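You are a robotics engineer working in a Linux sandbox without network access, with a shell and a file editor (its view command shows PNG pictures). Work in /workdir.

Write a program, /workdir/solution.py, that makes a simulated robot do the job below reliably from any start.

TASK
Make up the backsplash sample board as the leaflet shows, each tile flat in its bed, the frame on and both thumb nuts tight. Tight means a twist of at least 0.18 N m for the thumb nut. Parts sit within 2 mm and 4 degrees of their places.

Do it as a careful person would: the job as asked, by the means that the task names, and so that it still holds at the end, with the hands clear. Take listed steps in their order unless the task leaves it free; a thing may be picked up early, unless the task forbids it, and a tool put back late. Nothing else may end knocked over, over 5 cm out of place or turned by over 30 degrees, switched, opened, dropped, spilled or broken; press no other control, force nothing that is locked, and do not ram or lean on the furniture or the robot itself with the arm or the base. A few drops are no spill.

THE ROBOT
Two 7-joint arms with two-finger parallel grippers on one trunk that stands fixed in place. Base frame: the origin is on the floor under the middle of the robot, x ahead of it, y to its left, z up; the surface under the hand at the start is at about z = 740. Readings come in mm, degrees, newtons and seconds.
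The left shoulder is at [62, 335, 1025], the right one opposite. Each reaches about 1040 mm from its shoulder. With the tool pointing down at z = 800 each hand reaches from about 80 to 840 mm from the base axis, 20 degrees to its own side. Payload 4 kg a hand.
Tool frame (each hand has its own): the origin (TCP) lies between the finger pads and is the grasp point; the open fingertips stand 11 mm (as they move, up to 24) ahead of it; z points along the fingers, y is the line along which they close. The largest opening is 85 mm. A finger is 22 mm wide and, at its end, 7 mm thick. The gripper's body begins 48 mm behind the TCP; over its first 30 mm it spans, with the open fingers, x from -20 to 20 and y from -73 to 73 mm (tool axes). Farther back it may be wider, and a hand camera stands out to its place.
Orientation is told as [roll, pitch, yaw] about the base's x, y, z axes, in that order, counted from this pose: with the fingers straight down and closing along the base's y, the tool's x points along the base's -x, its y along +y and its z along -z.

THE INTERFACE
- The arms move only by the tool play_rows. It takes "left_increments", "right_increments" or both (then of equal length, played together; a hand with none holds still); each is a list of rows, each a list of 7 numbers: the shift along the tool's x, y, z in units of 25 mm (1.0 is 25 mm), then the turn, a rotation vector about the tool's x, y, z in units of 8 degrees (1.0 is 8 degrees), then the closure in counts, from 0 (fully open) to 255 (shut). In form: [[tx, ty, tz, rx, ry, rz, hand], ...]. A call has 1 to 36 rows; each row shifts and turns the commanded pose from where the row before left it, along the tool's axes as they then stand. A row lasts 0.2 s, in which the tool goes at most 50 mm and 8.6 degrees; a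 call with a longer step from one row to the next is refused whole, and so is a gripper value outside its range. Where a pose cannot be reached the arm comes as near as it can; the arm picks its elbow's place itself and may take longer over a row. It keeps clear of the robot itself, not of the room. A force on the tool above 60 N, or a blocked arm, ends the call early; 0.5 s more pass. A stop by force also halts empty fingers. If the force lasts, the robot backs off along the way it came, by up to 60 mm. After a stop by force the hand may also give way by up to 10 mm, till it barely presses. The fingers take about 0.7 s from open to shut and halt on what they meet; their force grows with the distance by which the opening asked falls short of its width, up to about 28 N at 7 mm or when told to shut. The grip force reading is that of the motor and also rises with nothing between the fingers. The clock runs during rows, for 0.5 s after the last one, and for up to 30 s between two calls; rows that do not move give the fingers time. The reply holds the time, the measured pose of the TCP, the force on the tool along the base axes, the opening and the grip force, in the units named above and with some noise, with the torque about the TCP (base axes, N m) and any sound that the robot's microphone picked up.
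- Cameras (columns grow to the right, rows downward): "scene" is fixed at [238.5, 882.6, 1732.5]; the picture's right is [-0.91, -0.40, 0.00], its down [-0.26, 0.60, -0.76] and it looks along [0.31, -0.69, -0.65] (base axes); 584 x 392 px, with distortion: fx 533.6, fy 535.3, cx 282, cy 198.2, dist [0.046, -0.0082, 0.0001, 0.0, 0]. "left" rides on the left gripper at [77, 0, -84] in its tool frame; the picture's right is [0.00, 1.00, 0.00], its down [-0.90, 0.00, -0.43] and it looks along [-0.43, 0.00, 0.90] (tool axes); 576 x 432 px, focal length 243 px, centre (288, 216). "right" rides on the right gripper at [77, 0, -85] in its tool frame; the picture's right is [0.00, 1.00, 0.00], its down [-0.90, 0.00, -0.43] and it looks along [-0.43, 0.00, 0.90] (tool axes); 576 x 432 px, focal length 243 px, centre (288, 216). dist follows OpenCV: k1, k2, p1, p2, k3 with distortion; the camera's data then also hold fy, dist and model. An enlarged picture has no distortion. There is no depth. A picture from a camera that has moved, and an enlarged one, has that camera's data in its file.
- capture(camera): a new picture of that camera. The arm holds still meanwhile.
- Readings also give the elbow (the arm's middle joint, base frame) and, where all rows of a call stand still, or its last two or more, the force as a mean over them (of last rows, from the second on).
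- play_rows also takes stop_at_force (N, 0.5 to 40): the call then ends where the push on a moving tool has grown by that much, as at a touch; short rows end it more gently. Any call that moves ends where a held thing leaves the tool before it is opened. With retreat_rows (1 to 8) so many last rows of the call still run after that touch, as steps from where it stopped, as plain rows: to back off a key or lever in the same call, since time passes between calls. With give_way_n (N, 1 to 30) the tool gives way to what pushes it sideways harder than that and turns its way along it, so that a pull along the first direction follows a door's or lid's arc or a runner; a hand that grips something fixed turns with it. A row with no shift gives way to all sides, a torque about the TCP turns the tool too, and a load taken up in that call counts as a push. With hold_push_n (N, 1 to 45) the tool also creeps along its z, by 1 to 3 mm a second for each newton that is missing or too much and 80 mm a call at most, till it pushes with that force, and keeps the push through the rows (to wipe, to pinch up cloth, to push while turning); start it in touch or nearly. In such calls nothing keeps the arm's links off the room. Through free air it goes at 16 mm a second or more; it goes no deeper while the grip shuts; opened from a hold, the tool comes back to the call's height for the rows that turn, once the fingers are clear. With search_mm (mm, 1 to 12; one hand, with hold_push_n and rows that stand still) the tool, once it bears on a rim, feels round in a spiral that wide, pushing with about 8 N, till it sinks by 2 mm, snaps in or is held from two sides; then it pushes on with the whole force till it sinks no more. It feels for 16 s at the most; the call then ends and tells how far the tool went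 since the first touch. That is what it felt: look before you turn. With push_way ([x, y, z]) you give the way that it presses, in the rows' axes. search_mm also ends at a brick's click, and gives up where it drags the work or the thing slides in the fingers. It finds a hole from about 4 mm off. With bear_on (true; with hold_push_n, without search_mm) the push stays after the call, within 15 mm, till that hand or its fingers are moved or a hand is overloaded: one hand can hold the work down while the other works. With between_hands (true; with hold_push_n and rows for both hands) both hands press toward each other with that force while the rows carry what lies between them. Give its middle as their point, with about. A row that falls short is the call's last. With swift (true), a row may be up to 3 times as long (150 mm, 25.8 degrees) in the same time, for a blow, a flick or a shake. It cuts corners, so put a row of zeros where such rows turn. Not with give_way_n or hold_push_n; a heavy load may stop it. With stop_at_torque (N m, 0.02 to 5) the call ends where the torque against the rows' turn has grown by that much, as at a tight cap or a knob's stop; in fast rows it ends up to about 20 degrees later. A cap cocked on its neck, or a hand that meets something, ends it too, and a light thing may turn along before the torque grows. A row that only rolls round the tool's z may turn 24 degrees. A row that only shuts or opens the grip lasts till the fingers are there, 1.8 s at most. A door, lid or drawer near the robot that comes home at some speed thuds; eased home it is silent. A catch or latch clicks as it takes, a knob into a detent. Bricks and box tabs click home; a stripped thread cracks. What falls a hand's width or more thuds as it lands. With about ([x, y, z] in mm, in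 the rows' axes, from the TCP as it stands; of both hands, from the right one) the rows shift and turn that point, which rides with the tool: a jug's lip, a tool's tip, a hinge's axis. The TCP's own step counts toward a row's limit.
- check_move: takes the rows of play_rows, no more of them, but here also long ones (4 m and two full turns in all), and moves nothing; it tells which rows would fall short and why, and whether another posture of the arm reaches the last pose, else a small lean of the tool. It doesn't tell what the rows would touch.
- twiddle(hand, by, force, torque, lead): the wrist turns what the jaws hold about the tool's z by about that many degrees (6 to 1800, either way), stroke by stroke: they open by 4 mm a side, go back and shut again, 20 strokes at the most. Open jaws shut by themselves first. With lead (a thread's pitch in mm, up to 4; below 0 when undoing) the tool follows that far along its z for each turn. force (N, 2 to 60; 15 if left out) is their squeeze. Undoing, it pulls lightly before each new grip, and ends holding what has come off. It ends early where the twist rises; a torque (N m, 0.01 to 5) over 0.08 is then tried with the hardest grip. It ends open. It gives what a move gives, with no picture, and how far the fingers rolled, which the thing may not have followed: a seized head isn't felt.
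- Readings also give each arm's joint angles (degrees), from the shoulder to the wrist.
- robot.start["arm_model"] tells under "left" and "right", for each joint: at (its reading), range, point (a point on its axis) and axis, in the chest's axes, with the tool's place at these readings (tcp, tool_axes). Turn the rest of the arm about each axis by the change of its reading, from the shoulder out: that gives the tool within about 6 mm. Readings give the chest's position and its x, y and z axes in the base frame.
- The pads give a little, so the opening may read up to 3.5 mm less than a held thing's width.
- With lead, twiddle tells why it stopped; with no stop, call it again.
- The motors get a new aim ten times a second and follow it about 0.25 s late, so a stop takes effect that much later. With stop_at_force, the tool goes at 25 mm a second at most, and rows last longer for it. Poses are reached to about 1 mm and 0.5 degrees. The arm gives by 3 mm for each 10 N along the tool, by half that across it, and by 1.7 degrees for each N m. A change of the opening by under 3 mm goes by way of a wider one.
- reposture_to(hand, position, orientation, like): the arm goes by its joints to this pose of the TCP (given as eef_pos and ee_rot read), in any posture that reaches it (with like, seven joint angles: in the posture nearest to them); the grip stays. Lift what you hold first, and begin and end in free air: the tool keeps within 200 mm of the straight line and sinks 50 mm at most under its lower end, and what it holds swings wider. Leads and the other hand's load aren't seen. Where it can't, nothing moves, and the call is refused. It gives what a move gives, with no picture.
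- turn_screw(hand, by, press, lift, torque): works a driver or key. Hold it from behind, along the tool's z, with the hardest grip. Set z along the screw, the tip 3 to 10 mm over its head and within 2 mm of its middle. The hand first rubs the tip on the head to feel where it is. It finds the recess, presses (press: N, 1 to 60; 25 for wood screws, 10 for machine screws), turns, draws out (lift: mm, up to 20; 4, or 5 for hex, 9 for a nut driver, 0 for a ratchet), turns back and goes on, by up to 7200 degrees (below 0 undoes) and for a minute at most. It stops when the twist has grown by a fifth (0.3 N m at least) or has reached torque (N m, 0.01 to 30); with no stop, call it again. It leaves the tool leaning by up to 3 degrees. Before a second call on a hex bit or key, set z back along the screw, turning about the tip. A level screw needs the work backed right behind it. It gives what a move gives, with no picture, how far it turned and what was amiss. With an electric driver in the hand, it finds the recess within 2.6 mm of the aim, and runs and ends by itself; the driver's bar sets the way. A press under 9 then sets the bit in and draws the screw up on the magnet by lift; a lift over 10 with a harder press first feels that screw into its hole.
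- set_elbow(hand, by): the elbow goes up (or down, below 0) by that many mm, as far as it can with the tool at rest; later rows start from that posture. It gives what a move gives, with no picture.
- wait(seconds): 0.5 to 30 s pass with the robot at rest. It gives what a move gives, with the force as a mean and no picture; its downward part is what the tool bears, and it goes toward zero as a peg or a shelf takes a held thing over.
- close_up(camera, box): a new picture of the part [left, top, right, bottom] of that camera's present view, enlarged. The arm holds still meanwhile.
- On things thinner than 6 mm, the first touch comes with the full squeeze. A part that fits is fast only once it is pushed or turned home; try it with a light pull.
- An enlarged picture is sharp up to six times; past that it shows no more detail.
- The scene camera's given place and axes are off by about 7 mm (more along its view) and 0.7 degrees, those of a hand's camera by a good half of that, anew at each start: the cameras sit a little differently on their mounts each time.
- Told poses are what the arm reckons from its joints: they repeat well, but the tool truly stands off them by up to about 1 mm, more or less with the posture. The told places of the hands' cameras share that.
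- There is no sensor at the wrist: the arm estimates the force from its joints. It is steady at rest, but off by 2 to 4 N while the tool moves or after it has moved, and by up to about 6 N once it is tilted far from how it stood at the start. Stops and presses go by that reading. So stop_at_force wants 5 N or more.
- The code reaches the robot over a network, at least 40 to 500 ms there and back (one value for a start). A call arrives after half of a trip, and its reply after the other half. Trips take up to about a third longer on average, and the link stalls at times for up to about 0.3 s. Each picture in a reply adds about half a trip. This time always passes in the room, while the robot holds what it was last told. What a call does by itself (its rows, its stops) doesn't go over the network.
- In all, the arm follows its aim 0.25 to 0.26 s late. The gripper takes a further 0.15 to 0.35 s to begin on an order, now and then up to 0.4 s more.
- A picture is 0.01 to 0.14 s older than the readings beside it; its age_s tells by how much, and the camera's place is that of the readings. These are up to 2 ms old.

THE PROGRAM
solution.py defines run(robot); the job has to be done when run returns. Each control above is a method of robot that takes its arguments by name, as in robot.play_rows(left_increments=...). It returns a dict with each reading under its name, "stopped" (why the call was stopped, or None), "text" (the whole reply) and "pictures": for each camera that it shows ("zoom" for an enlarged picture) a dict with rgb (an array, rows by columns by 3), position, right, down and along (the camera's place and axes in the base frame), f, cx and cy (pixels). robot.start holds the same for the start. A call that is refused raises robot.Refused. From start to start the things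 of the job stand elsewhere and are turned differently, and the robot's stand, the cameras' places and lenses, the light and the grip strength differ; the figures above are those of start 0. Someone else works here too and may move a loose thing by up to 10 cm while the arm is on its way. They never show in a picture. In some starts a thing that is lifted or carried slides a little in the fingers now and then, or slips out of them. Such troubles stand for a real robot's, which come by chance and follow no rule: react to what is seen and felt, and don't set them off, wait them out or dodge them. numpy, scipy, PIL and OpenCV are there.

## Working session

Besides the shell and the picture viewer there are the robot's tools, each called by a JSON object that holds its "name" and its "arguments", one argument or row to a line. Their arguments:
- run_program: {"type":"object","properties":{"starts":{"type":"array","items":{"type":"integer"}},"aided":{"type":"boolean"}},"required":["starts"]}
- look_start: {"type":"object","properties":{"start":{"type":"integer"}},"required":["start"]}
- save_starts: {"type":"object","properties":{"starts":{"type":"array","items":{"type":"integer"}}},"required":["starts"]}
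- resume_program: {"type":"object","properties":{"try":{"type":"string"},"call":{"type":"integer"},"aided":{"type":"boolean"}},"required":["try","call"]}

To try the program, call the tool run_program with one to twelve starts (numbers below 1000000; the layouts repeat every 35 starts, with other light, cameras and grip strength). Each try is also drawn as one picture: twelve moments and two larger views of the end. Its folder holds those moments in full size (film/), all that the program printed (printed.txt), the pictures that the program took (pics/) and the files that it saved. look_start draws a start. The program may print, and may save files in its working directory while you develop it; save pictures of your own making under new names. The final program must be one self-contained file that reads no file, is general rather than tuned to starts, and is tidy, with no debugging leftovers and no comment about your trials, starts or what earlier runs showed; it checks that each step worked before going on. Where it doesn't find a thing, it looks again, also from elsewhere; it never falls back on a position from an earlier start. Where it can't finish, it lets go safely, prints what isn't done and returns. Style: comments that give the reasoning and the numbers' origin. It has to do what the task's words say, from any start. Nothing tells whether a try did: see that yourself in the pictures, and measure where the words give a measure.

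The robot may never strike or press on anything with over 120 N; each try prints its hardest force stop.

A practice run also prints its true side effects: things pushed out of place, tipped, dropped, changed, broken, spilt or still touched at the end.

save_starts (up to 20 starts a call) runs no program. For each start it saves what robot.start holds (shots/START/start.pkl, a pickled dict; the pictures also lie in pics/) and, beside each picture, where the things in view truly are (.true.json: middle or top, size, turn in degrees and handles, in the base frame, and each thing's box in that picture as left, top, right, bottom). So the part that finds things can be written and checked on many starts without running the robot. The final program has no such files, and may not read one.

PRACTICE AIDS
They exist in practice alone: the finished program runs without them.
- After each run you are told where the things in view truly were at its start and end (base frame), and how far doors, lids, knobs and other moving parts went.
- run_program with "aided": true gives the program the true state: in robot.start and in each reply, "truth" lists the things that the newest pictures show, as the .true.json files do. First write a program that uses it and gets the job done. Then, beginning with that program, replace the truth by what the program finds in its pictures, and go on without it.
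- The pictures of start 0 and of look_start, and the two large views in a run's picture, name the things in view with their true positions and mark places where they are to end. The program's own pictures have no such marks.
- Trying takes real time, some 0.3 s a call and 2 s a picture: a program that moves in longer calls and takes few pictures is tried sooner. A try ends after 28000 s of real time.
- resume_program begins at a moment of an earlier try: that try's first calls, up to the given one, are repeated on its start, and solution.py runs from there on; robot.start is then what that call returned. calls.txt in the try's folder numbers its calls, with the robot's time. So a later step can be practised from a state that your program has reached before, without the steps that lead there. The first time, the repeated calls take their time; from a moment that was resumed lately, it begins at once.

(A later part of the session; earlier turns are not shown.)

```bash
cd /workdir; cut -c1-200 runs/024_start47/log.txt | head -150
```

```text
[0 0s] > let_go
[0 0s]  > survey
[24 64s]   mount left [-2.72 -2.2   6.2  -0.07  0.01  0.22] [671.8, 46.2, 740.0] y-91.4 t0.0
[33 86s]   mount right [-0.19 -3.77  0.69  0.2   0.1   0.25] [671.3, 46.3, 740.0] y-91.3 t0.0
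[33 86s] found board@[671, 46, 740]/-91 frame@[692, 340, 741]/0 travertine@[812, -296, 740]/100 travertine@[722, -298, 740]/96 travertine@[814, -408, 740]/20 travertine@[726, -178, 740]/92 long amber@
[33 86s] > transfer left medium amber@[532, 36, 740]/88 [520.0, 240.0, 740.0] y-91.3 t0.0
[33 86s]   > pick left medium amber@[532, 36, 740]/88 [0.0, 0.0, 0.0] y0.0 t0.0
[39 107s]    fit medium amber  [v11] 10 [ 0.16  0.11 -1.62 -0.03 -0.03  0.07] s1.00 n56
[45 117s]  picked ground -0.12 o 23.1 held [ 0.    0.   25.72] j [36.2, 50.8, 7.9, 82.8, -8.3, 46.8, -113.6]
[48 125s]  feel True 5.1
[50 129s] > transfer left short black@[528, 126, 740]/4 [520.0, 310.0, 740.0] y-91.3 t0.0
[50 129s]   > pick left short black@[528, 126, 740]/4 [0.0, 0.0, 0.0] y0.0 t0.0
[54 138s]    fit short black  [v12] 10 [-1.84  0.81 -1.69 -0.07 -0.18 -3.78] s1.00 n43
[59 147s]  picked ground -0.22 o 23.1 held [ 0.    0.   25.42] j [15.8, 47.4, -12.4, 93.0, 14.1, 41.0, -35.0]
[62 156s]  feel True 5.0
[64 160s] > pull_board [-80.0, -8.0, 0.0]
[69 172s]  fit board  [v13] 10 [-0.49  0.15 -0.5   0.02 -0.21  0.  ] s0.90 n217
[69 172s]  fit board  [v13] 10 [-0.11  0.03 -0.5   0.02 -0.21  0.06] s0.90 n217
[71 177s]  feel False -0.0
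[76 188s]   > survey
[89 215s]  found board@[612, 32, 740]/-100 frame@[746, 310, 741]/0 travertine@[814, -408, 740]/20 travertine@[812, -296, 740]/100 travertine@[722, -298, 740]/96 travertine@[724, -178, 740]/96 long amb
[89 215s] > transfer right long amber@[566, -162, 740]/96 [620.0, -180.0, 740.0] y-100.3 t0.0
[89 215s]   > pick right long amber@[566, -162, 740]/96 [0.0, 0.0, 0.0] y0.0 t0.0
[94 236s]    fit long amber  [v19] 10 [ 1.05 -0.02 -1.48 -0.14 -0.34 -1.35] s1.00 n66
[100 246s]  picked ground 0.33 o 23.1 held [ 0.    0.   26.07] j [24.4, 48.7, 10.2, 87.8, -10.9, 44.5, -95.5]
[103 253s]  feel True 5.1
[105 257s] > transfer right travertine@[724, -178, 740]/96 [550.0, -160.0, 740.0] y-100.3 t0.0
[105 257s]   > pick right travertine@[724, -178, 740]/96 [0.0, 0.0, 0.0] y0.0 t0.0
[109 264s]    fit travertine  [v20] 10 [ 1.68 -1.46 -1.15 -0.    0.04 -2.52] s0.92 n78
[116 276s]  picked ground -0.01 o 49.9 held [ 0.    0.   22.41] j [16.9, 67.7, 12.8, 43.7, -12.6, 69.5, -93.9]
[119 285s]  feel True 4.8
[121 289s]  > pick left travertine@[551, -160, 740]/80 [0.0, 0.0, 0.0] y0.0 t0.0
[127 305s]   fit travertine  [v21] 10 [ 0.29 -0.65 -1.06 -0.13  0.03 -0.4 ] s0.99 n90
[132 315s] picked ground -0.17 o 49.9 held [ 0.    0.   22.47] j [46.2, 70.0, 5.0, 38.0, -4.9, 72.4, -122.5]
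[132 315s] > lay_tile left [travertine,-52,54]
[135 322s]  load v22 travertine [-0.37  0.07 -1.28 -0.24  0.03 -0.12]
[138 325s]  fit board  [v23,v24] 8 [ 0.09  1.3  -1.85  0.28 -0.04  1.24] s0.85 n134
[138 325s]  fit board  [v23,v24] 8 [ 0.66 -1.03 -1.85  0.28 -0.04  0.42] s0.85 n134
[149 338s]  settled [ 0.21  0.18  0.31 -0.04  0.17  0.31]
[151 342s]  > check_tile [travertine,-52,54]
[155 344s]   fit board  [v25,v26] 6 [-0.    0.47 -0.58  0.33  0.06 -0.03] s0.80 n214
[155 344s]   fit board  [v25,v26] 6 [-0.19 -0.02 -0.58  0.33  0.06  0.03] s0.80 n214
[157 352s]   press -0.32
[160 358s]   press -0.32
[162 361s] TRUTH ('travertine', -52, 54) [754.0, 764.0] 0 [-0.1 -0.5]
[162 361s]  > pick right travertine@[722, -298, 740]/96 [0.0, 0.0, 0.0] y0.0 t0.0
[168 376s]   fit travertine  [v27] 10 [ 0.99  0.35 -1.18 -0.13  0.07 -0.98] s0.95 n84
[173 386s] picked ground 0.28 o 49.9 held [ 0.    0.   22.22] j [7.4, 64.4, 12.5, 51.5, -12.1, 65.3, -81.8]
[173 386s] > lay_tile right [travertine,52,54]
[176 392s]  load v28 travertine [ 0.14 -0.28 -0.69 -0.05 -0.2  -0.04]
[179 395s]  fit board  [v29,v30] 8 [-0.82 -0.04 -0.61  0.02  0.12  0.12] s0.82 n96
[179 395s]  fit board  [v29,v30] 8 [-0.19 -0.51 -0.61  0.01  0.12 -0.02] s0.82 n96
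[182 400s]  settled [ 0.03 -0.   -0.4   0.05 -0.1   0.11]
[184 404s]  > check_tile [travertine,52,54]
[188 406s]   fit board  [v31,v32] 6 [ 0.1   0.74  0.07  0.06 -0.1   0.06] s0.86 n210
[188 406s]   fit board  [v31,v32] 6 [-0.12  0.28  0.07  0.06 -0.1   0.08] s0.86 n210
[190 413s]   press -0.28
[193 420s]   press -0.37
[195 422s] TRUTH ('travertine', 52, 54) [754.0, 764.0] 0 [ 0.3 -0.5]
[195 422s] > transfer right slate@[528, -392, 740]/172 [560.0, -150.0, 740.0] y-8.9 t0.0
[195 422s]   > pick right slate@[528, -392, 740]/172 [0.0, 0.0, 0.0] y0.0 t0.0
[199 430s]    fit slate  [v33] 10 [ 1.44  0.65 -1.13  0.08  0.04 -3.34] s0.96 n62
[204 440s]  picked ground 0.43 o 23.1 held [ 0.    0.   25.87] j [-9.9, 43.3, -3.2, 101.1, 3.6, 35.8, -6.7]
[207 449s]  feel True 5.4
[209 453s]  > pick left slate@[560, -151, 740]/171 [0.0, 0.0, 0.0] y0.0 t0.0
[215 467s]   fit slate  [v34] 10 [-0.64  0.32 -0.91  0.04  0.2  -0.65] s1.00 n64
[220 476s] picked ground -0.02 o 23.1 held [ 0.    0.   25.32] j [40.4, 70.5, -12.1, 37.4, 11.7, 72.7, -38.0]
[220 476s] > lay_tile left [slate,-70,13.50]
[222 482s]  ! play_rows [630.7, 85.9, 800.4] 0.0 stopped in row 16 (left hand): the held thing left the tool; the commanded pose is now the measured one 
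[222 482s]  TROUBLE the left arm stopped in row 16 (left hand): the held thing left the tool; the commanded pose is now the measured one
[222 482s] > let_go
[224 486s]  > survey
[230 493s]    lean [v35,v36] slate@[636, 98, 742]/80 [638.4, 98.5, 743.9] y80.4 t14.0 s0.68 n67
[230 493s]    lean [v35,v36] slate@[586, 28, 742]/124 [588.2, 28.2, 748.6] y123.1 t6.1 s0.61 n56
[230 493s]    lean [v35,v36] slate@[636, 98, 752]/80 [638.2, 97.7, 749.0] y80.7 t5.0 s0.76 n46
[230 493s]    lean [v35,v36] slate@[590, 30, 752]/124 [590.2, 30.5, 754.9] y123.1 t0.4 s0.62 n73
[230 493s]    lean [v35,v36] slate@[636, 98, 762]/80 [641.9, 96.9, 775.4] y80.8 t10.5 s0.79 n79
[230 493s]    lean [v35,v36] slate@[592, 32, 762]/124 [590.1, 30.4, 754.9] y123.1 t0.7 s0.61 n72
[230 493s]    lean [v35,v36] slate@[638, 98, 772]/84 [641.9, 96.8, 775.6] y80.8 t10.5 s0.83 n82
[230 493s]    lean [v35,v36] slate@[596, 32, 772]/120 [593.0, 31.4, 764.3] y122.0 t4.4 s0.56 n59
[230 493s]   seek slate@[631, 86, 775]/105 -> [641.9, 96.8, 775.6] y80.8 t10.5 [([591.0, 31.0, 763.0], 124.0, 0)]
[243 527s] found board@[612, 32, 740]/-99 slate@[642, 97, 776]/81 frame@[746, 308, 741]/0 travertine@[812, -296, 740]/100 travertine@[814, -410, 740]/20 long amber@[620, -180, 740]/80 medium amber@[52
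[243 527s]  > check_tile [slate,-70,13.50]
[248 543s]   fit board  [v43,v44] 6 [ 0.17  1.43 -1.38  0.29  0.1  -0.21] s0.77 n180
[248 543s]   fit board  [v43,v44] 6 [ 1.08  0.02 -1.36  0.27  0.1  -0.26] s0.76 n179
[250 550s]   press -8.18
[253 557s]   press -8.18
[254 558s]   TROUBLE the slate's bed is empty
[254 558s] > let_go
[256 561s]  > survey
[262 568s]    lean [v45,v46] slate@[586, 26, 742]/124 [591.3, 29.5, 754.7] y123.0 t0.8 s0.90 n77
[262 568s]    lean [v45,v46] slate@[570, 132, 742]/172 [572.5, 134.2, 743.0] y170.3 t13.4 s0.64 n44
[262 568s]    lean [v45,v46] slate@[590, 30, 752]/124 [591.5, 29.3, 754.8] y124.3 t4.0 s0.86 n76
[262 568s]    lean [v45,v46] slate@[638, 98, 752]/80 [638.5, 98.3, 751.3] y80.5 t5.6 s0.99 n63
[262 568s]    lean [v45,v46] slate@[594, 32, 762]/124 [591.4, 29.4, 754.8] y123.6 t2.1 s0.86 n76
[262 568s]    lean [v45,v46] slate@[638, 98, 762]/84 [638.7, 97.7, 749.9] y81.1 t5.2 s0.97 n63
[262 568s]    lean [v45,v46] slate@[640, 98, 772]/80 [641.2, 101.2, 778.6] y80.5 t6.0 s0.83 n79
[262 568s]    lean [v45,v46] slate@[598, 34, 772]/124 [591.6, 29.5, 755.2] y123.8 t2.6 s0.88 n78
[262 568s]   seek slate@[642, 97, 776]/81 -> [638.5, 98.3, 751.3] y80.5 t5.6 [([591.0, 31.0, 763.0], 124.0, 0)]
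[274 601s] found board@[612, 32, 740]/-99 slate@[639, 98, 751]/80 frame@[746, 308, 741]/0 travertine@[812, -296, 740]/100 travertine@[814, -408, 740]/20 long amber@[622, -182, 740]/80 medium amber@[52
[274 601s]  > check_tile [slate,-70,13.50]
[279 617s]   fit board  [v53,v54] 6 [ 0.51  1.69 -1.09  0.16  0.18 -0.05] s0.71 n193
[279 617s]   fit board  [v53,v54] 6 [ 0.   -0.36 -1.09  0.16  0.18 -0.29] s0.71 n193
[281 624s]   press -9.58
[285 632s]   press -8.48
[286 633s]   TROUBLE the slate's bed is empty
[286 633s] > let_go
[288 636s]  > survey
[294 646s]    lean [v55,v56] slate@[586, 26, 742]/124 [589.3, 28.4, 752.1] y124.6 t5.2 s0.58 n69
[294 646s]    lean [v55,v56] slate@[570, 132, 742]/168 [569.8, 133.8, 755.7] y171.4 t11.7 s0.57 n32
[294 646s]    lean [v55,v56] slate@[590, 28, 752]/124 [589.9, 28.4, 753.3] y123.8 t3.1 s0.64 n73
[294 646s]    lean [v55,v56] slate@[638, 98, 752]/80 [639.9, 99.1, 761.1] y80.8 t5.2 s0.73 n71
[294 646s]    lean [v55,v56] slate@[638, 98, 762]/80 [636.8, 98.9, 779.8] y81.1 t30.5 s0.77 n79
[294 646s]    lean [v55,v56] slate@[592, 32, 762]/124 [589.1, 29.9, 753.7] y123.4 t1.7 s0.60 n67
[294 646s]    lean [v55,v56] slate@[640, 98, 772]/80 [639.6, 98.1, 777.5] y81.4 t7.5 s0.89 n74
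[294 646s]    lean [v55,v56] slate@[596, 34, 772]/120 [591.3, 31.6, 762.5] y119.0 t11.1 s0.54 n48
[294 646s]   seek slate@[639, 98, 751]/80 -> [639.6, 98.1, 777.5] y81.4 t7.5 [([591.0, 31.0, 763.0], 124.0, 0)]
[306 680s] found board@[614, 32, 740]/-99 slate@[640, 98, 778]/81 frame@[746, 310, 741]/0 travertine@[814, -408, 740]/20 travertine@[812, -296, 740]/100 long amber@[620, -182, 740]/80 medium amber@[52
[306 680s]  > pick left slate@[640, 98, 778]/81 [0.0, 0.0, 0.0] y0.0 t0.0
[311 698s]   fit slate  [v63] 10 [ 1.95  5.75  4.02  0.01  0.16 -0.39] s0.87 n30
[311 698s]   lean [v63] slate@[640, 98, 778]/81 [640.8, 107.6, 774.3] y81.0 t1.8 s0.79 n39
[314 703s]   TROUBLE the left arm cannot reach its goal
[314 703s] > let_go
[317 709s]  > survey
[323 716s]    lean [v64,v65] slate@[586, 26, 742]/124 [591.2, 29.9, 754.8] y123.6 t3.4 s0.63 n55
[323 716s]    lean [v64,v65] slate@[636, 98, 742]/80 [638.0, 98.4, 754.5] y81.0 t1.0 s0.79 n58
[323 716s]    lean [v64,v65] slate@[590, 28, 752]/124 [591.8, 31.4, 758.1] y122.6 t3.6 s0.70 n63
[323 716s]    lean [v64,v65] slate@[638, 98, 752]/80 [637.5, 98.4, 754.5] y81.0 t4.7 s0.79 n58
[323 716s]    lean [v64,v65] slate@[638, 98, 762]/80 [642.2, 101.0, 774.5] y80.9 t8.6 s0.82 n59
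[323 716s]    lean [v64,v65] slate@[592, 32, 762]/124 [591.3, 29.3, 755.2] y126.0 t8.9 s0.69 n56
[323 716s]    lean [v64,v65] slate@[640, 98, 772]/80 [642.2, 100.9, 774.5] y81.0 t8.8 s0.82 n59
[323 716s]    lean [v64,v65] slate@[596, 34, 772]/124 [590.7, 30.3, 761.6] y119.8 t26.1 s0.75 n45
[323 716s]   seek slate@[634, 101, 740]/81 -> [642.2, 101.0, 774.5] y80.9 t8.6 [([591.0, 31.0, 763.0], 124.0, 0)]
[336 750s] found board@[612, 32, 740]/-99 slate@[642, 101, 775]/81 frame@[746, 308, 741]/178 travertine@[812, -296, 740]/100 travertine@[814, -410, 740]/20 long amber@[620, -180, 740]/80 medium amber@
[336 750s]  > check_tile [slate,-70,13.50]
[341 766s]   fit board  [v72,v73] 6 [ 0.28  1.38 -0.54  0.33  0.09 -0.04] s0.72 n169
[341 766s]   fit board  [v72,v73] 6 [ 0.24  0.1  -0.54  0.33  0.09 -0.17] s0.72 n169
[343 773s]   press -8.58
[346 779s]   press -8.58
[347 780s]   TROUBLE the slate's bed is empty
[347 780s] > let_go
[349 784s]  > survey
[355 794s]    lean [v74,v75] slate@[586, 26, 742]/124 [590.0, 30.3, 754.9] y123.5 t1.4 s0.68 n82
[355 794s]    lean [v74,v75] slate@[636, 98, 742]/80 [637.3, 97.6, 749.8] y80.0 t1.7 s0.74 n42
[355 794s]    lean [v74,v75] slate@[590, 28, 752]/124 [590.6, 29.4, 754.9] y123.5 t1.3 s0.68 n84
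[355 794s]    lean [v74,v75] slate@[638, 98, 752]/80 [637.8, 97.5, 749.9] y81.2 t3.2 s0.71 n40
[355 794s]    lean [v74,v75] slate@[594, 32, 762]/120 [590.7, 29.3, 754.8] y123.7 t1.8 s0.70 n86
[355 794s]    lean [v74,v75] slate@[640, 98, 762]/80 [641.6, 100.2, 768.7] y80.4 t5.6 s0.78 n57
[355 794s]    lean [v74,v75] slate@[640, 100, 772]/84 [639.9, 98.3, 779.4] y81.9 t13.3 s0.79 n53
[355 794s]    lean [v74,v75] slate@[596, 34, 772]/124 [588.2, 28.0, 761.8] y123.1 t29.7 s0.66 n55
```

```bash
cd /workdir; cat src/d_survey.py; cat sv.py; cat t36.py
```

```text
# ---------------------------------------------------------------- finding the parts on the table

CELL = 2.0                          # mm; about what the survey pictures resolve
CORNER = np.array([420.0, -880.0])  # the map covers all that the arms can reach in front of the robot
CELLS = (320, 880)
BINS = 16                           # directions in which edges are told apart
# Each material beside the grey table, which cancels the light and the camera's cast:
# log of the brightness ratio and its tolerance, log of the red/blue ratio and its tolerance.
LOOKS = {"frame": (-0.8, 0.6, 0.45, 0.4), "travertine": (0.25, 0.2, 0.27, 0.15), "amber": (-0.7, 0.35, 1.17, 0.35),
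         "black": (-1.35, 0.45, -0.05, 0.25), "marble": (0.35, 0.25, 0.1, 0.15), "nut": (-0.3, 1.0, 1.3, 0.9),
         "slate": (-0.1, 0.2, -0.12, 0.1)}


def material(kind):
    return kind.split()[-1]


def cell_of(points):
    index = np.rint((np.asarray(points)[..., :2] - CORNER) / CELL).astype(int)
    return np.clip(index[..., 0], 0, CELLS[0] - 1), np.clip(index[..., 1], 0, CELLS[1] - 1)


def square(cells):
    return np.ones((cells, cells))


def convex_cover(rows, columns):
    hull = cv2.convexHull(np.c_[columns, rows].astype(np.int32))
    return cv2.fillConvexPoly(np.zeros(CELLS, np.uint8), hull, 1) > 0


def footprint(thing, margin=0.0):
    return convex_cover(*cell_of(thing.outline(margin)))


class Plan:
    """The survey pictures joined into one view from above, true to scale at the height z."""

    def __init__(self, views, z):
        self.z = z
        places = np.dstack([CORNER + CELL * np.stack(np.indices(CELLS), -1), np.full(CELLS, z)])
        self.rgb = np.zeros(CELLS + (3,), np.float32)
        self.source = np.full(CELLS, -1)
        slopes = np.zeros((2,) + self.rgb.shape, np.float32)
        nearest = np.full(CELLS, np.inf)
        for number, view in enumerate(views):
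            uv = view.project(places).astype(np.float32)
            off = np.where(view.inside(uv, 4), gap_xy(places, view.middle_at(z)), np.inf)
            taken = off < nearest
            for block in gripper_blocks(view.tool, view.opening):
                taken[taken] = ~block.hides(view.camera.p, places[taken])
            nearest[taken], self.source[taken] = off[taken], number
            self.rgb[taken] = cv2.remap(view.rgb, uv, None, cv2.INTER_LINEAR)[taken]
            # Slopes are taken picture by picture, so that the seams make no edges.
            tones = cv2.remap(view.tones, uv, None, cv2.INTER_LINEAR)
            slopes[:, taken] = np.array(np.gradient(tones, axis=(0, 1)))[:, taken]
        change = np.array([contrast(slopes[0] * np.float32(np.cos(a)) + slopes[1] * np.float32(np.sin(a)))
                           for a in np.arange(BINS) * np.pi / BINS])
        strongest = change.max(0)
        # An edge counts up to 1, mostly in its own direction, and may lie a cell or two off.
        edges = change / (change + 5) * (change / (strongest + 1e-3)) ** 4
        self.edges = [cv2.blur(cv2.dilate(edge, square(3)), (3, 3)) for edge in edges]
        # Plain ground: stretches without edges that are larger than the largest tile (1250 cells).
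        smooth = ((cv2.blur(strongest, (3, 3)) < 3) & (self.source >= 0)).astype(np.uint8)
        smooth = cv2.morphologyEx(smooth, cv2.MORPH_OPEN, square(3))
        _, self.patches, stats, _ = cv2.connectedComponentsWithStats(smooth, connectivity=4)
        self.plain = (stats[:, cv2.CC_STAT_AREA] > 1500)[self.patches] & (self.patches > 0)
        self.plain_cells = np.argwhere(self.plain[::3, ::3]) * 3

    def match(self, shape, yaws, spared):
        """For each cell, how well the shape's top outline fits there, and at which yaw.

        The worst side weighs most, except that so many sides are spared.
        """
        pad = 100  # cells; more than half the frame's diagonal
        edges = [np.pad(edge, pad) for edge in self.edges]
        points, outs = shape.points[shape.on_top], shape.outs[shape.on_top]
        facing = np.arctan2(outs[:, 1], outs[:, 0])
        side_of = np.rint(facing / (np.pi / 2)).astype(int) % 4
        best, turn = np.zeros(CELLS, np.float32), np.zeros(CELLS, np.float32)
        for yaw in yaws:
            sides = np.zeros((4,) + CELLS, np.float32)
            steps = np.rint(points @ rot_z(yaw).T / CELL).astype(int) + pad
            bins = np.rint((facing + np.radians(yaw)) / np.pi * BINS).astype(int) % BINS
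            for (i, j, _), k, side in zip(steps, bins, side_of):
                sides[side] += edges[k][i:i + CELLS[0], j:j + CELLS[1]]
            sides /= np.bincount(side_of).astype(np.float32)[:, None, None]
            score = np.sqrt(np.maximum(sides.mean(0) * (np.sort(sides, 0)[spared] if spared else sides.min(0)), 0))
            turn[score > best] = yaw
            best = np.maximum(best, score)
        return cv2.blur(best, (3, 3)), turn

    def candidates(self, shape, yaws, most, within=True, spared=0):
        """The best separate matches, as (score, pose of the shape)."""
        score, turn = self.match(shape, yaws, spared)
        score *= within
        found = []
        for _ in range(most):
            i, j = np.unravel_index(score.argmax(), CELLS)
            place = np.r_[CORNER + CELL * np.array([i, j]), self.z - shape.points[:, 2].max()]
            found.append((float(score[i, j]), flat(place, turn[i, j])))
            cv2.circle(score, (int(j), int(i)), 8, 0, -1)  # no two parts have their middles within 16 mm
        return found

    def unlikeness(self, thing):
        """How far the face of a supposed part is from its material's colour, and from being even."""
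        face = footprint(thing, -4) & (self.source >= 0)
        if thing.kind == "frame":
            face &= ~footprint(Thing("opening", thing.pose, OPENING), 4)
        if face.sum() < 10 or not len(self.plain_cells):
            return 1.0
        source = np.bincount(self.source[face]).argmax()
        colours = np.log(self.rgb[face & (self.source == source)] + 4)
        # The table's colour is that of the nearest plain ground, if possible in the same picture.
        away = np.linalg.norm(self.plain_cells - cell_of(thing.pose.p), axis=1)
        away += 200 * (self.source[tuple(self.plain_cells.T)] != source)
        ground = np.log(np.median(self.rgb[tuple(self.plain_cells[np.argsort(away)[:200]].T)], 0) + 4)
        colour = np.median(colours, 0)
        uneven = np.percentile(np.abs(colours - colour).max(1), 70)
        light, light_range, warmth, warmth_range = LOOKS[material(thing.kind)]
        colour -= ground
        misses = np.array([(colour.mean() - light) / light_range, (colour[0] - colour[2] - warmth) / warmth_range])
        # Stone and glass vary by a fifth over their face, shiny brass by half.
        return 0.05 * misses @ misses + 0.3 * max(0.0, uneven - (0.5 if thing.kind == "nut" else 0.2))

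    def rated(self, kind, within, spared=0):
        """Supposed parts of a kind, rated from 0 to 1 by their outline and their face."""
        yaws = [0] if kind == "nut" else range(0, 180, 2 if kind == "frame" else 4)
        things = [(score, Thing(kind, pose)) for score, pose in self.candidates(SHAPES[kind], yaws, 50, within, spared)]
        return [(score - self.unlikeness(thing), thing) for score, thing in things if score > 0.4]

    def table_top(self, things):
        """The bare table and what lies under the things: the plain ground that reaches in between them."""
        between = convex_cover(*cell_of(np.concatenate([thing.outline(-12) for thing in things])))
        top = np.isin(self.patches, np.unique(self.patches[between & self.plain]))
        # In deep shade the table's end may not show, so nothing beyond the outermost things counts.
        hull = convex_cover(*np.nonzero((top | between) & between.any(0)))
        for thing in things:
            top |= footprint(thing, 20)  # with its shadow
        return (cv2.morphologyEx(top.astype(np.uint8), cv2.MORPH_CLOSE, square(9)) > 0) & hull


def find_parts(views, board, kinds, known, earlier, outside, doubts):
    """Parts of these kinds that lie on the table beside the known ones, and the table top.

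    earlier are the parts as they were last seen; outside tells how far each cell lies beyond the table as known;
    doubts are supposed parts that a close look did not bear out.
    """
    def unlikely(thing):
        """Parts have plain ground round them, unlike the leaflet's pictures and the clutter, and lie not far back."""
        plain = plan.plain[footprint(thing, 32) & ~footprint(thing, 10)].mean()
        return (0.7 * max(0.0, 0.3 - plain) + 0.002 * max(0.0, thing.pose.p[0] - 900)
                + 0.005 * min(outside[cell_of(thing.pose.p)], 30))

    found = []
    plan = Plan(views, TABLE + THICK)
    within = (cv2.blur(plan.plain.astype(np.float32), (71, 71)) > 0.04) & ~footprint(board)
    for kind in sorted(set(kinds), key=lambda kind: (list(LOOKS).index(material(kind)), -SIZES[kind][0])):
        apart = [board] + [other for other in known if other.on_table or material(other.kind) == material(kind)]
        rated = [(rating - unlikely(thing), thing) for rating, thing in plan.rated(kind, within) if rating > 0.4]
        # A part that shows badly this time is taken to lie where it was, until a close look says otherwise.
        rated += [(0.5, part) for part in earlier if part.kind == kind]
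        rated = [(rating - doubt_of(thing, doubts), thing) for rating, thing in rated]
        for rating, thing in sorted(rated, key=lambda pair: -pair[0]):
            # Up to 0.4, no more of the outline shows than clutter gives by chance.
            if (rating > 0.42 and kinds.count(kind) > sum(other.kind == kind for other in found)
                    and all(thing.gap(other) > -5 for other in found + apart if other.kind != "frame")):
                found.append(thing)
    return known + found, Plan(views, TABLE).table_top(known + found + [board])


def doubt_of(thing, doubts):
    """Each failed look takes enough off a rating to drop a part that is merely remembered."""
    return 0.1 * sum(doubt.kind == thing.kind and gap_xy(doubt.pose.p, thing.pose.p) < 6 for doubt in doubts)


def locate_leaning(views, thing, reach):
    """Fit a part that may lean on others. The search holds for small turns only, so it sets out from several leans."""
    most = 5 if thing.kind == "frame" else 12
    leans = [(0, 0), (1.5, 0), (-1.5, 0), (0, 1), (0, -1)]
    spread = (reach, reach, 8, most, 0.7 * most, 0 if thing.kind == "nut" else 0.6 * most)
    lift = Pose(UP * thing.height)
    starts = [(thing.pose @ lift).nudged([0, 0, 0, most * x, most * y, 0]) @ lift.inverse() for x, y in leans]
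    best = best_fit(locate(views, start, thing.shape, spread) for start in starts)
    return best_fit([best, locate(views, best.pose, thing.shape, np.multiply(spread, 0.4))])


def locate_lying(view, thing, others):
    """Fit a loose part in a close look: at first as lying flat on the table, then as leaning on one of the others."""
    # The survey is good to some 5 mm and to one step of its turns; twice that is searched.
    turn = {"nut": 0, "frame": 4}.get(thing.kind, 9)
    fit = locate([view], flat(at_height(thing.pose.p, TABLE), thing.pose.yaw), thing.shape, (10, 10, 2, 0.4, 0.4, turn))
    fit.pose = flat(at_height(fit.pose.p, TABLE), fit.pose.yaw)
    # A whole side that does not agree speaks for a lean, but the freer fit has to be clearly better.
    if fit.support < 0.75 or not thing.on_table:
        leaning = locate_leaning([view], thing, 8)
        lying = Thing(thing.kind, leaning.pose)
        borne = not thing.on_table or any(lying.gap(other) < 3 for other in others)
        if leaning.merit > 1.2 * fit.merit and borne and not (lying.on_table or lying.sunk):
            return leaning
    return fit


def find_dropped(wide, views, lost, others, doubts):
    """A part that fell near its last known pose, on whatever lay there; None if it does not show.

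    The wide view, which has bare table in it to judge colours by, gives guesses; the close views test them.
    """
    near = footprint(Thing("near", lost.pose.at(TABLE), (220, 220)))
    alike = [other for other in others if material(other.kind) == material(lost.kind)]
    guesses = []
    for height in (2, 12, 22, 32):  # on the table, on a tile or in a bed, on laid tiles, on the frame
        plan = Plan([wide], TABLE + height + lost.height)
        # It may touch a part of its own colour, so one side need not show.
        rated = [(rating - doubt_of(thing, doubts), thing) for rating, thing in plan.rated(lost.kind, near, spared=1)
                 if not any(covers(other, thing) for other in alike)]
        guesses += [(plan.unlikeness(thing), thing) for _, thing in sorted(rated, key=lambda pair: -pair[0])[:2]]
    found = []
    for unlikeness, guess in guesses:
        if lost.kind == "nut":
            fit = locate(views, guess.pose, DISTANT_NUT, (6, 6, 8, 0, 0, 0))
        else:
            fit = locate_leaning(views, guess, 12 if lost.kind == "frame" else 6)
        thing = Thing(lost.kind, fit.pose)
        if not thing.sunk and not any(covers(other, thing) for other in alike):
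            found.append((fit.support - unlikeness - doubt_of(thing, doubts), thing))
    rating, thing = max(found, key=lambda pair: pair[0], default=(0, None))
    return thing if rating > 0.4 else None


def covers(other, thing):
    """Whether a supposed part is no more than a piece of another one's face, or its twin seen at a wrong height."""
    corners = np.abs(other.pose.inverse()(thing.outline()[:4]))
    aside, above = (15, 40) if other.kind == thing.kind and other.on_table else (5, 9)
    return (corners < np.r_[other.size / 2 + aside, above]).all()
from tl import *
V=loadpk(sys.argv[1]);idx=[int(a) for a in sys.argv[2:]];sheet(V,idx,cols=3 if len(idx)>4 else 2)
# seeks and calibrations of saved runs, replayed
from tl import *
import re
for run in sys.argv[1:]:
    L=[l for l in open(f'runs/{run}/log.txt') if ' seek ' in l]
    V=loadpk(run)
    for h in ('left','right'):
        vs=[v for v in V if v.tag.endswith('calibrate') and v.d['hand']==h][:3]
        if len(vs)==3:
            M=[v.tool.inverse()@v.camera for v in V[11:] if v.d['hand']==h]
            try: m,b=fit_mount(vs,Pose(*vs[0].d['board'])); e=np.abs(m.offset_to(M[0])).max()
            except Trouble as t: e=99
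            if e>.4: print(run,'mount',h,e)
    S3=[v for v in V if v.tag.endswith('seek')]
    for k,l in enumerate(L[:4]):
        m=re.search(r'seek ([a-z ]+)@\[(-?\d+), (-?\d+), (-?\d+)\]/(-?\d+) -> (.*)',l); vs=S3[3*k:3*k+3]
        lost=Thing(m[1],flat([float(m[i]) for i in(2,3,4)],float(m[5]))); d=vs[0].d; B=Pose(*d['board'])
        r=find_dropped(vs[2],vs[:2],lost,[Thing(s[0],B@home_of(tuple(s))) for s in d['done']],[])
        print(run,m[1],'|',r and f'{r.pose.p.round(1).tolist()} y{r.pose.yaw:.0f} t{r.pose.tilt:.0f}','| old',m[6][:120])
```

```bash
cd /workdir; cat src/c_edges.py; cat src/b_model.py
```

```text
# ---------------------------------------------------------------- measuring a pose by its edges

def contrast(slope):
    """The size of a change of colour; a change of hue counts more than one of brightness, which shadows cause too."""
    grey = slope.mean(-1)
    return np.sqrt(grey ** 2 + 2 * ((slope - grey[..., None]) ** 2).sum(-1))


class Profiles:
    """How strongly the picture changes across each visible piece of a shape, near where it is expected."""

    def __init__(self, view, pose, shape, reach, blocks=(), held=False):
        points, halves, outs = pose(shape.points), shape.halves @ pose.R.T, shape.outs @ pose.R.T
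        eye = view.camera.p
        upper, lower = (((eye - points) * (face @ pose.R.T)).sum(1) > 0 for face in (shape.upper, shape.lower))
        uv = view.project(points)
        along = (view.project(points + halves) - view.project(points - halves)) / 2
        normal = along[:, ::-1] * [1, -1] / np.maximum(np.linalg.norm(along, axis=1, keepdims=True), 1e-6)
        normal *= np.sign(((view.project(points + outs) - uv) * normal).sum(1))[:, None]
        # A crease, which shows both its faces, is fainter than an outline; within 2.5 pixels of the next edge it
        # cannot be told from that.
        crease = upper & lower
        seen = upper & ~(crease & (((view.project(pose(shape.nexts)) - uv) * normal).sum(1) < 2.5))
        seen &= view.inside(uv - along, 4) & view.inside(uv + along, 4)
        for block in list(blocks) + gripper_blocks(view.tool, view.opening, held):
            seen &= ~(block.hides(eye, points - halves) | block.hides(eye, points + halves))
        for block in shape.blocks:
            ends = (shape.points - shape.halves, shape.points + shape.halves)
            seen &= ~np.any([block.hides(pose.inverse()(eye), end) for end in ends], 0)
        self.view, self.index = view, np.flatnonzero(seen)
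        if not seen.any():
            return
        self.local, self.uv, self.normal, self.crease = shape.points[seen], uv[seen], normal[seen], crease[seen]
        self.scale = view.f / view.camera.inverse()(points[seen])[:, 2]  # pixels to a mm
        self.step = 0.5 if reach * self.scale.max() < 30 else 1.0
        half = int(np.ceil((reach * self.scale.max() + 3) / self.step))
        self.offsets = np.arange(-half, half + 1) * self.step
        # Nine lines across each piece are averaged, against the grain of the camera and of the stone.
        lines = self.uv[:, None] + along[seen][:, None] * np.linspace(-1, 1, 9)[None, :, None]
        grid = (lines[:, :, None] + self.normal[:, None, None] * self.offsets[None, None, :, None]).astype(np.float32)
        colours = cv2.remap(view.tones, grid.reshape(-1, len(self.offsets), 2), None, cv2.INTER_LINEAR,
                            borderMode=cv2.BORDER_REPLICATE).reshape(len(self.uv), 9, -1, 3).mean(1)
        slope = np.gradient(colours, self.step, axis=1)
        self.change = np.where(shape.white[seen, None], np.maximum(-slope.mean(2), 0), contrast(slope))

    def shift(self, pose, camera=None):
        """How many pixels each piece lies outside where it was expected, for another pose."""
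        return ((self.view.project(pose(self.local), camera) - self.uv) * self.normal).sum(1)

    def rates(self, pose):
        """The pieces' shifts for a unit change of each of the pose's six numbers."""
        return np.array([self.shift(pose.nudged(q * 0.1)) - self.shift(pose) for q in np.eye(6)]).T * 10

    def scores(self, shifts, blur):
        """For each row of shifts, the sum of the edges that the pieces meet there, give or take blur (mm)."""
        width = blur * np.median(self.scale) / self.step
        strength = (np.sqrt(self.change) * np.where(self.crease, 0.55, 1.0)[:, None]).astype(np.float32)
        strength = cv2.dilate(strength, np.ones((1, 2 * int(width / 2) + 1)))
        strength = cv2.GaussianBlur(strength, (0, 1), max(0.5, 0.7 * width))
        columns = np.clip(np.rint(shifts / self.step).astype(int) + len(self.offsets) // 2, 0, len(self.offsets) - 1)
        return strength[np.arange(len(strength)), columns].sum(1)

    def peaks(self, reach):
        """The strongest edge within reach of each piece: its offset in pixels and its weight."""
        near = np.abs(self.offsets) <= np.maximum(reach * self.scale, 1.3)[:, None]
        k = np.clip(np.where(near, self.change, -1).argmax(1), 1, len(self.offsets) - 2)
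        a, b, c = (self.change[np.arange(len(k)), k + i] for i in (-1, 0, 1))
        # Grain alone gives slopes of about 1; from 8 on an edge counts fully. A parabola finds its place.
        found = (b >= a) & (b >= c) & (b > 1.5)
        offset = self.offsets[k] + self.step * np.clip(0.5 * (a - c) / np.minimum(a - 2 * b + c, -1e-6), -1, 1)
        return offset, found * np.minimum(1, b / 8) ** 0.5 * np.where(self.crease, 0.7, 1.0)


def profiles(views, pose, shape, reach, blocks=(), held=False):
    return [p for p in (Profiles(view, pose, shape, reach, blocks, held) for view in views) if len(p.index)]


def search(views, pose, shape, spread, blocks=(), held=False):
    """The pose within +-spread (mm, degrees) at which the edges fit best: a swarm of trials, coarse to fine."""
    spread = np.maximum(np.array(spread, float), 1e-3)
    radius = np.linalg.norm(shape.points[:, :2], axis=1).max()
    # How far an edge may lie off; seen from above, a lean shifts it about half as much as a turn.
    reach = np.linalg.norm(spread[:3]) + np.radians(np.linalg.norm(spread[3:] * [0.4, 0.6, 1])) * radius
    seen = profiles(views, pose, shape, reach, blocks, held)
    if not seen:
        return pose
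    rates = [p.rates(pose) for p in seen]
    moves = np.concatenate([r / p.scale[:, None] for r, p in zip(rates, seen)])
    random = np.random.default_rng(0)
    trials = random.uniform(-spread, spread, (8000, 6))
    blur = max(reach / 12, 0.3)
    while True:
        score = sum(p.scores(trials @ rate.T, blur) for p, rate in zip(seen, rates))
        score *= 1 - 0.01 * ((trials / spread) ** 2).sum(1)  # of equal fits, the nearer one
        best = trials[np.argsort(-score)[:60]]
        # An enlarged picture resolves some 0.15 mm.
        if blur < 0.16:
            return pose.nudged(best[0])
        # New trials scatter round the best ones, widest in the directions that move the edges least.
        firmness = moves.T @ moves / len(moves) / (0.6 * blur) ** 2 + np.diag((spread / 3) ** -2.0)
        scatter = random.normal(size=(2400, 6)) @ np.linalg.cholesky(np.linalg.inv(firmness)).T
        trials = np.clip(np.r_[best, np.repeat(best, 40, 0) + scatter], -spread, spread)
        blur *= 0.6


class Fit:
    """A measured pose, with the share of the visible outline and the number of pieces that agree with it."""

    def __init__(self, pose, support=0.0, count=0):
        self.pose, self.support, self.count = pose, support, count
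        self.merit = count * support ** 2  # for comparing fits of one shape in the same pictures


def best_fit(fits):
    return max(fits, key=lambda fit: fit.merit)


def refine(views, pose, shape, freedom, blocks=(), held=False, expected=None):
    """Least-squares pose from the edges; freedom gives the spread allowed about the expected pose."""
    freedom = np.maximum(np.array(freedom, float), 1e-3)
    expected = expected or pose
    # The reach stays under half the 1.2 mm between a tile's bevel and its outline.
    for reach in (0.6, 0.45, 0.4):
        seen = profiles(views, pose, shape, reach, blocks, held)
        if not seen:
            return Fit(pose)
        offset, weight = (np.concatenate(column) for column in zip(*[p.peaks(reach) for p in seen]))
        scale = np.concatenate([p.scale for p in seen])
        noise = np.hypot(0.3, 0.05 * scale)  # 0.3 pixels in the picture and 0.05 mm in the shape
        rates = np.concatenate([p.rates(pose) for p in seen])
        q, pull = np.zeros(6), pose.offset_to(expected)
        # Pieces that miss by several times the noise lose their weight.
        for width in (4, 3, 2, 2):
            trust = (weight / noise) ** 2 / (1 + ((offset - rates @ q) / noise / width) ** 2) ** 2
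            normal = rates.T @ (rates * trust[:, None]) + np.diag(freedom ** -2.0)
            q = np.linalg.solve(normal, rates.T @ (trust * offset) + pull / freedom ** 2)
        pose = pose.nudged(q)
    # A piece agrees if it has a clear edge within a pixel or a quarter of a millimetre.
    good = (weight > 0.3) & (np.abs(offset - rates @ q) < np.maximum(0.9, 0.25 * scale))
    outline = ~np.concatenate([p.crease for p in seen])
    # The long sides would agree with a pose that is off along them, so the ends count as much, however short.
    ends = np.abs(shape.outs[np.concatenate([p.index for p in seen]), 0]) > 0.7
    shares = [good[group].mean() if group.any() else 0.0 for group in (outline & ends, outline & ~ends)]
    return Fit(pose, float(np.sqrt(np.prod(shares))), int(good.sum()))


def locate(views, pose, shape, spread, blocks=(), held=False):
    """Search, then refine. blocks hide edges; held tells that the thing is in the fingers."""
    spread = np.array(spread, float)
    found = search(views, pose, shape, spread, blocks, held)
    # The search is linear about its starting pose, so after a long step it is repeated.
    if np.abs(pose.offset_to(found)).max() > 2.5:
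        found = search(views, found, shape, np.minimum(spread, 2.0), blocks, held)
    return refine(views, found, shape, spread * 0.7, blocks, held, expected=pose)


def fit_mount(views, board):
    """The camera's true place on the hand, and the board's, from views of the ribs at several turns."""
    mount = MOUNT
    # The first round allows for the errors of the mount and of the survey, the second for what is left of them.
    for spread in ((16, 16, 16, 1.2, 1.2, 3), (2.5, 2.5, 3, 0.6, 0.6, 0.8)):
        marks = []
        for view in views:
            view.camera = view.tool @ mount
            fit = locate([view], board, GRID, spread)
            if fit.support > 0.5:
                marks += [(p, *p.peaks(0.6)) for p in profiles([view], fit.pose, GRID, 0.6)]
        if len(marks) < 2:
            break

        def misses(q):
            pose, fixed = board.nudged(np.r_[q[:2], 0, 0, 0, q[2]]), MOUNT.nudged(q[3:])
            # The last terms hold the mount to the errors that the robot's data allow it.
            return np.concatenate([((p.shift(pose, p.view.tool @ fixed) - offset) * weight / p.scale)[weight > 0]
                                   for p, offset, weight in marks] + [q[3:] / [4, 4, 6, 0.4, 0.4, 0.4] * 2])

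        q = least_squares(misses, np.zeros(9), loss="soft_l1", f_scale=0.5).x
        miss = np.median(np.abs(misses(q)))
        mount, board = MOUNT.nudged(q[3:]), board.nudged(np.r_[q[:2], 0, 0, 0, q[2]])
    # The arm's own errors, of up to 1 mm, leave about half of that.
    if len(marks) < len(views) or miss > 0.6:
        raise Trouble("the views of the board do not agree")
    return mount, board


# ---------------------------------------------------------------- the parts and the gripper
# Sizes are those of the kit. Board axes: x along its length, the red edge at -y, z up from its foot.

TABLE = 740.0                                      # as the robot's data give it; each hand feels for it as well
THICK = 10.0                                       # of every tile
FLOOR, RIB, BEARER, STUD = 14.0, 18.0, 24.3, 44.0  # tops of the beds' floor, the ribs, the frame's bearers, the studs
STUD_X, STUD_WIDTH, BEARER_WIDTH = 122.0, 6.0, 26.0
PLAY = 0.5                                         # between a tile and the ribs, on each side
SIZES = {"travertine": (100, 50), "slate": (64, 23), "short black": (40, 23), "long amber": (92, 23),
         "marble": (40, 23), "long black": (92, 23), "medium amber": (64, 23),
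         "frame": (276, 190), "nut": (26, 26), "board": (280, 194)}
HEIGHTS = {"frame": 9.0, "nut": 14.0}
BAR_Y, BAR_WIDTH = 85.0, 20.0                      # the frame's long bars
OPENING = (196, 150)                               # the frame's window
OUTER_RIB = (213, 167)                             # round all the beds
# The leaflet's beds in its order, row by row towards the red edge: tile, x, y.
BEDS = [("travertine", -52, 54), ("travertine", 52, 54),
        ("slate", -70, 13.5), ("short black", -14, 13.5), ("long amber", 56, 13.5),
        ("marble", -82, -13.5), ("long black", -12, -13.5), ("medium amber", 70, -13.5),
        ("travertine", -52, -54), ("travertine", 52, -54)]
FRAME_STEP = ("frame", 0, 0)
STEPS = BEDS + [FRAME_STEP, ("nut", -STUD_X, 0), ("nut", STUD_X, 0)]


def home_of(step):
    """Where a step's part belongs, in the board's axes."""
    kind, x, y = step
    return Pose([x, y, {"frame": BEARER, "nut": BEARER + HEIGHTS["frame"]}.get(kind, FLOOR)])


def tip_reach(opening):
    """How far the fingertips stand ahead of the TCP; they swing on an arc as the gripper shuts."""
    return float(np.interp(opening, [0, 11, 21, 28, 38, 52, 58, 72, 85],
                           [24.3, 24.6, 24.3, 23.9, 22.8, 20.9, 19.6, 16.1, 11.2]))


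def counts(opening):
    """The closure that gives this opening; the 255 counts span the stroke evenly."""
    return int(round((85.8 - opening) / 0.339))


class Thing:
    """Something that lies on the table or the board; its pose is that of the middle of its underside."""

    def __init__(self, kind, pose, size=None):
        self.kind, self.pose = kind, pose
        self.size = np.array(SIZES[kind] if size is None else size, float)
        self.height = HEIGHTS.get(kind, THICK)
        self.width = BAR_WIDTH if kind == "frame" else self.size[1]
        self.upturned = False  # a nut that has dropped may lie collar up

    @property
    def shape(self):
        return UPTURNED_NUT if self.upturned else SHAPES[self.kind]

    @property
    def on_table(self):
        """Whether it lies flat on the table, as far as one picture can tell."""
        return self.pose.p[2] < TABLE + 3 and self.pose.tilt < 3

    @property
    def sunk(self):
        """Whether a fitted pose reaches into the table by more than one picture leaves open."""
        return self.outline()[:, 2].min() < TABLE - 4

    @property
    def top(self):
        return self.outline(0, self.height)[:, 2].max()

    def outline(self, margin=0.0, z=0.0):
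        """The corners, then the middles of the sides."""
        signs = np.array([[1, 1], [1, -1], [-1, -1], [-1, 1], [1, 0], [0, -1], [-1, 0], [0, 1]])
        return self.pose(np.c_[signs * (self.size / 2 + margin), np.full(8, z)])

    def gap(self, other, shifts=(0, 0, 0)):
        """The room between two footprints (separating axes), with this one shifted; below zero they overlap."""
        axes = np.c_[self.pose.R[:2, :2], other.pose.R[:2, :2]]
        halves = np.abs(axes.T @ axes) @ np.r_[self.size, other.size] / 2
        return (np.abs((self.pose.p - other.pose.p + shifts)[..., :2] @ axes) - halves).max(-1)


class Block:
    """A box that may hide edges from a camera, given by its ends along the axes of a pose."""

    def __init__(self, pose, x, y, z):
        ends = np.array([x, y, z], float)
        self.pose, self.half = pose @ Pose(ends.mean(1)), np.abs(ends[:, 1] - ends[:, 0]) / 2

    def hides(self, eye, points):
        """Which points lie behind the box as seen from eye (slab test)."""
        back = self.pose.inverse()
        start = back(eye)
        rays = back(points) - start
        rays = np.where(np.abs(rays) < 1e-9, 1e-9, rays)
        a, b = (-self.half - start) / rays, (self.half - start) / rays
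        enter, leave = np.minimum(a, b).max(-1), np.maximum(a, b).min(-1)
        return (enter < leave) & (enter < 0.995) & (leave > 0)


def gripper_blocks(tool, opening, held=False):
    """Boxes round the palm and the finger links, as the hand cameras see them."""
    half, tip = opening / 2, tip_reach(opening)
    pad = half + (0.6 if held else -1)
    blocks = [Block(tool, (-20, 20), (-42, 42), (-140, -48))]
    for s in (1, -1):
        blocks += [Block(tool, (-12.5, 12.5), (s * pad, s * (half + 9)), (tip - 42, tip + 1)),
                   Block(tool, (-16, 16), (s * (half + 4), s * (half + 22)), (tip - 60, tip - 12)),
                   Block(tool, (-21, 21), (s * 0.85 * half, s * (half + 38)), (-75, tip - 44)),
                   Block(tool, (-21, 21), (s * 0.5 * half, s * 76), (-75, -42))]
        if held:
            # A held thing shows right up to the pads, except where it sinks into them.
            blocks.append(Block(tool, (-11, 11), (s * (half - 2), s * (half + 9)), (tip - 11, tip + 10)))
    return blocks


def part_blocks(kind, pose, margin=0.0):
    """Boxes round a part."""
    x, y = np.array(SIZES[kind]) / 2 + margin
    z = (0, HEIGHTS.get(kind, THICK) + margin)
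    if kind == "frame":
        inner_x, inner_y = np.array(OPENING) / 2 - margin
        return [block for s in (1, -1) for block in (Block(pose, (-x, x), (s * inner_y, s * y), z),
                                                     Block(pose, (s * inner_x, s * x), (-y, y), z))]
    return [Block(pose, (-x, x), (-y, y), z)]


class Shape:
    """Short straight pieces of a thing's edges, in the thing's own axes.

    A rim is given by its section: the corners (outward, height) of the wall from the top face down.
    A white rim is known to be brighter than what lies beside it.
    """

    def __init__(self):
        self.pieces, self.white = [], []
        self.blocks = []  # where the thing hides its own edges

    def piece(self, middle, half, out, section, white=False):
        """Each edge of the section: its middle, half its run, outward, the faces that meet in it, the next edge."""
        corners = [middle + out * r + UP * z for r, z in section]
        faces = [UP] + [unit(out * (a[1] - b[1]) + UP * (b[0] - a[0])) for a, b in zip(section, section[1:])] + [-UP]
        for i, corner in enumerate(corners):
            self.pieces.append([corner, half, out, faces[i], faces[i + 1], corners[min(i + 1, len(corners) - 1)]])
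            self.white.append(white)

    def frame(self, z):
        self.rectangle((0, 0, z), SIZES["frame"], FRAME_SECTION)
        return self.rectangle((0, 0, z), OPENING, FRAME_SECTION, hole=True)

    def rectangle(self, middle, size, section, hole=False, white=False, piece=10.0, trim=2.0):
        for out in np.array([[1, 0, 0], [-1, 0, 0], [0, 1, 0], [0, -1, 0]]):
            along = np.abs(np.cross(out, UP))
            run = along[:2] @ size - 2 * trim
            n = max(2, int(round(run / piece)))
            for i in range(n):
                self.piece(middle + out * np.r_[size, 0] / 2 + along * run * ((i + 0.5) / n - 0.5), along * run / n / 2,
                           -out if hole else out, section, white)
        return self

    def circle(self, diameter, section, n, hole=False):
        for angle in np.arange(n) * 360.0 / n:
            out = heading(angle)
            self.piece(out * diameter / 2, heading(angle + 90) * diameter / n, -out if hole else out, section)
        return self

    def done(self):
        columns = np.array(self.pieces, float).transpose(1, 0, 2)
        self.points, self.halves, self.outs, self.upper, self.lower, self.nexts = columns
        self.white = np.array(self.white)
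        self.on_top = self.upper[:, 2] > 0.999
        return self

    def about(self, point):
        """The same shape with its origin at this point."""
        shape = copy(self)
        shape.points, shape.nexts = self.points - point, self.nexts - point
        return shape


TILE_SECTION = [(-0.92, THICK), (0, THICK - 1.1), (0, 1.2)]  # the edges are bevelled
RIB_SECTION = [(0, RIB), (-0.35, FLOOR)]
FRAME_SECTION = [(-0.5, 9), (0, 8.4), (-0.3, 0)]


def board_shape(laid=(), ribs_only=False):
    """What shows of the board: ribs round the empty beds and tiles in the others, or the frame once it is on."""
    if FRAME_STEP in laid:
        return Shape().frame(BEARER).done()
    shape = Shape().rectangle((0, 0, 0), OUTER_RIB, RIB_SECTION, white=True)
    for s in (1, -1):
        # The bearers and the studs hide some of the ribs.
        shape.blocks += [Block(ORIGIN, (s * 108, s * 135.5), (-50.5, 50.5), (FLOOR, BEARER)),
                         Block(ORIGIN, (s * (STUD_X - 4), s * (STUD_X + 4)), (-4, 4), (BEARER, STUD))]
    for bed in BEDS:
        kind, x, y = bed
        if bed in laid:
            if not ribs_only:
                shape.rectangle((x, y, FLOOR), SIZES[kind], TILE_SECTION[:2])
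            half_x, half_y = np.array(SIZES[kind]) / 2
            shape.blocks.append(Block(home_of(bed), (-half_x, half_x), (-half_y, half_y), (0, TILE_SECTION[1][1])))
        else:
            shape.rectangle((x, y, 0), np.add(SIZES[kind], 2 * PLAY), RIB_SECTION, hole=True, white=True, trim=3)
    return shape.done()


GRID = board_shape()
SHAPES = {kind: Shape().rectangle((0, 0, 0), SIZES[kind], TILE_SECTION, piece=5).done() for kind, _, _ in BEDS}
SHAPES["frame"] = Shape().frame(0).done()
# The nut is a knurled head, 26 by 9, on a collar, 16 by 5. Its top face shows best inside the knurling.
SHAPES["nut"] = Shape().circle(24, [(0, 14)], 24).circle(6.6, [(0, 14)], 12, hole=True).done()
UPTURNED_NUT = Shape().circle(26, [(0, 9)], 24).circle(16, [(0, 14)], 16).circle(6.6, [(0, 14)], 12, hole=True).done()
DISTANT_NUT = Shape().circle(26, [(0, 9)], 24).circle(6.6, [(0, 14)], 12, hole=True).done()  # fits either way up
```

```bash
cd /workdir; python sv.py 024_start47 35 36 45 46
```

```text
(no output)
```

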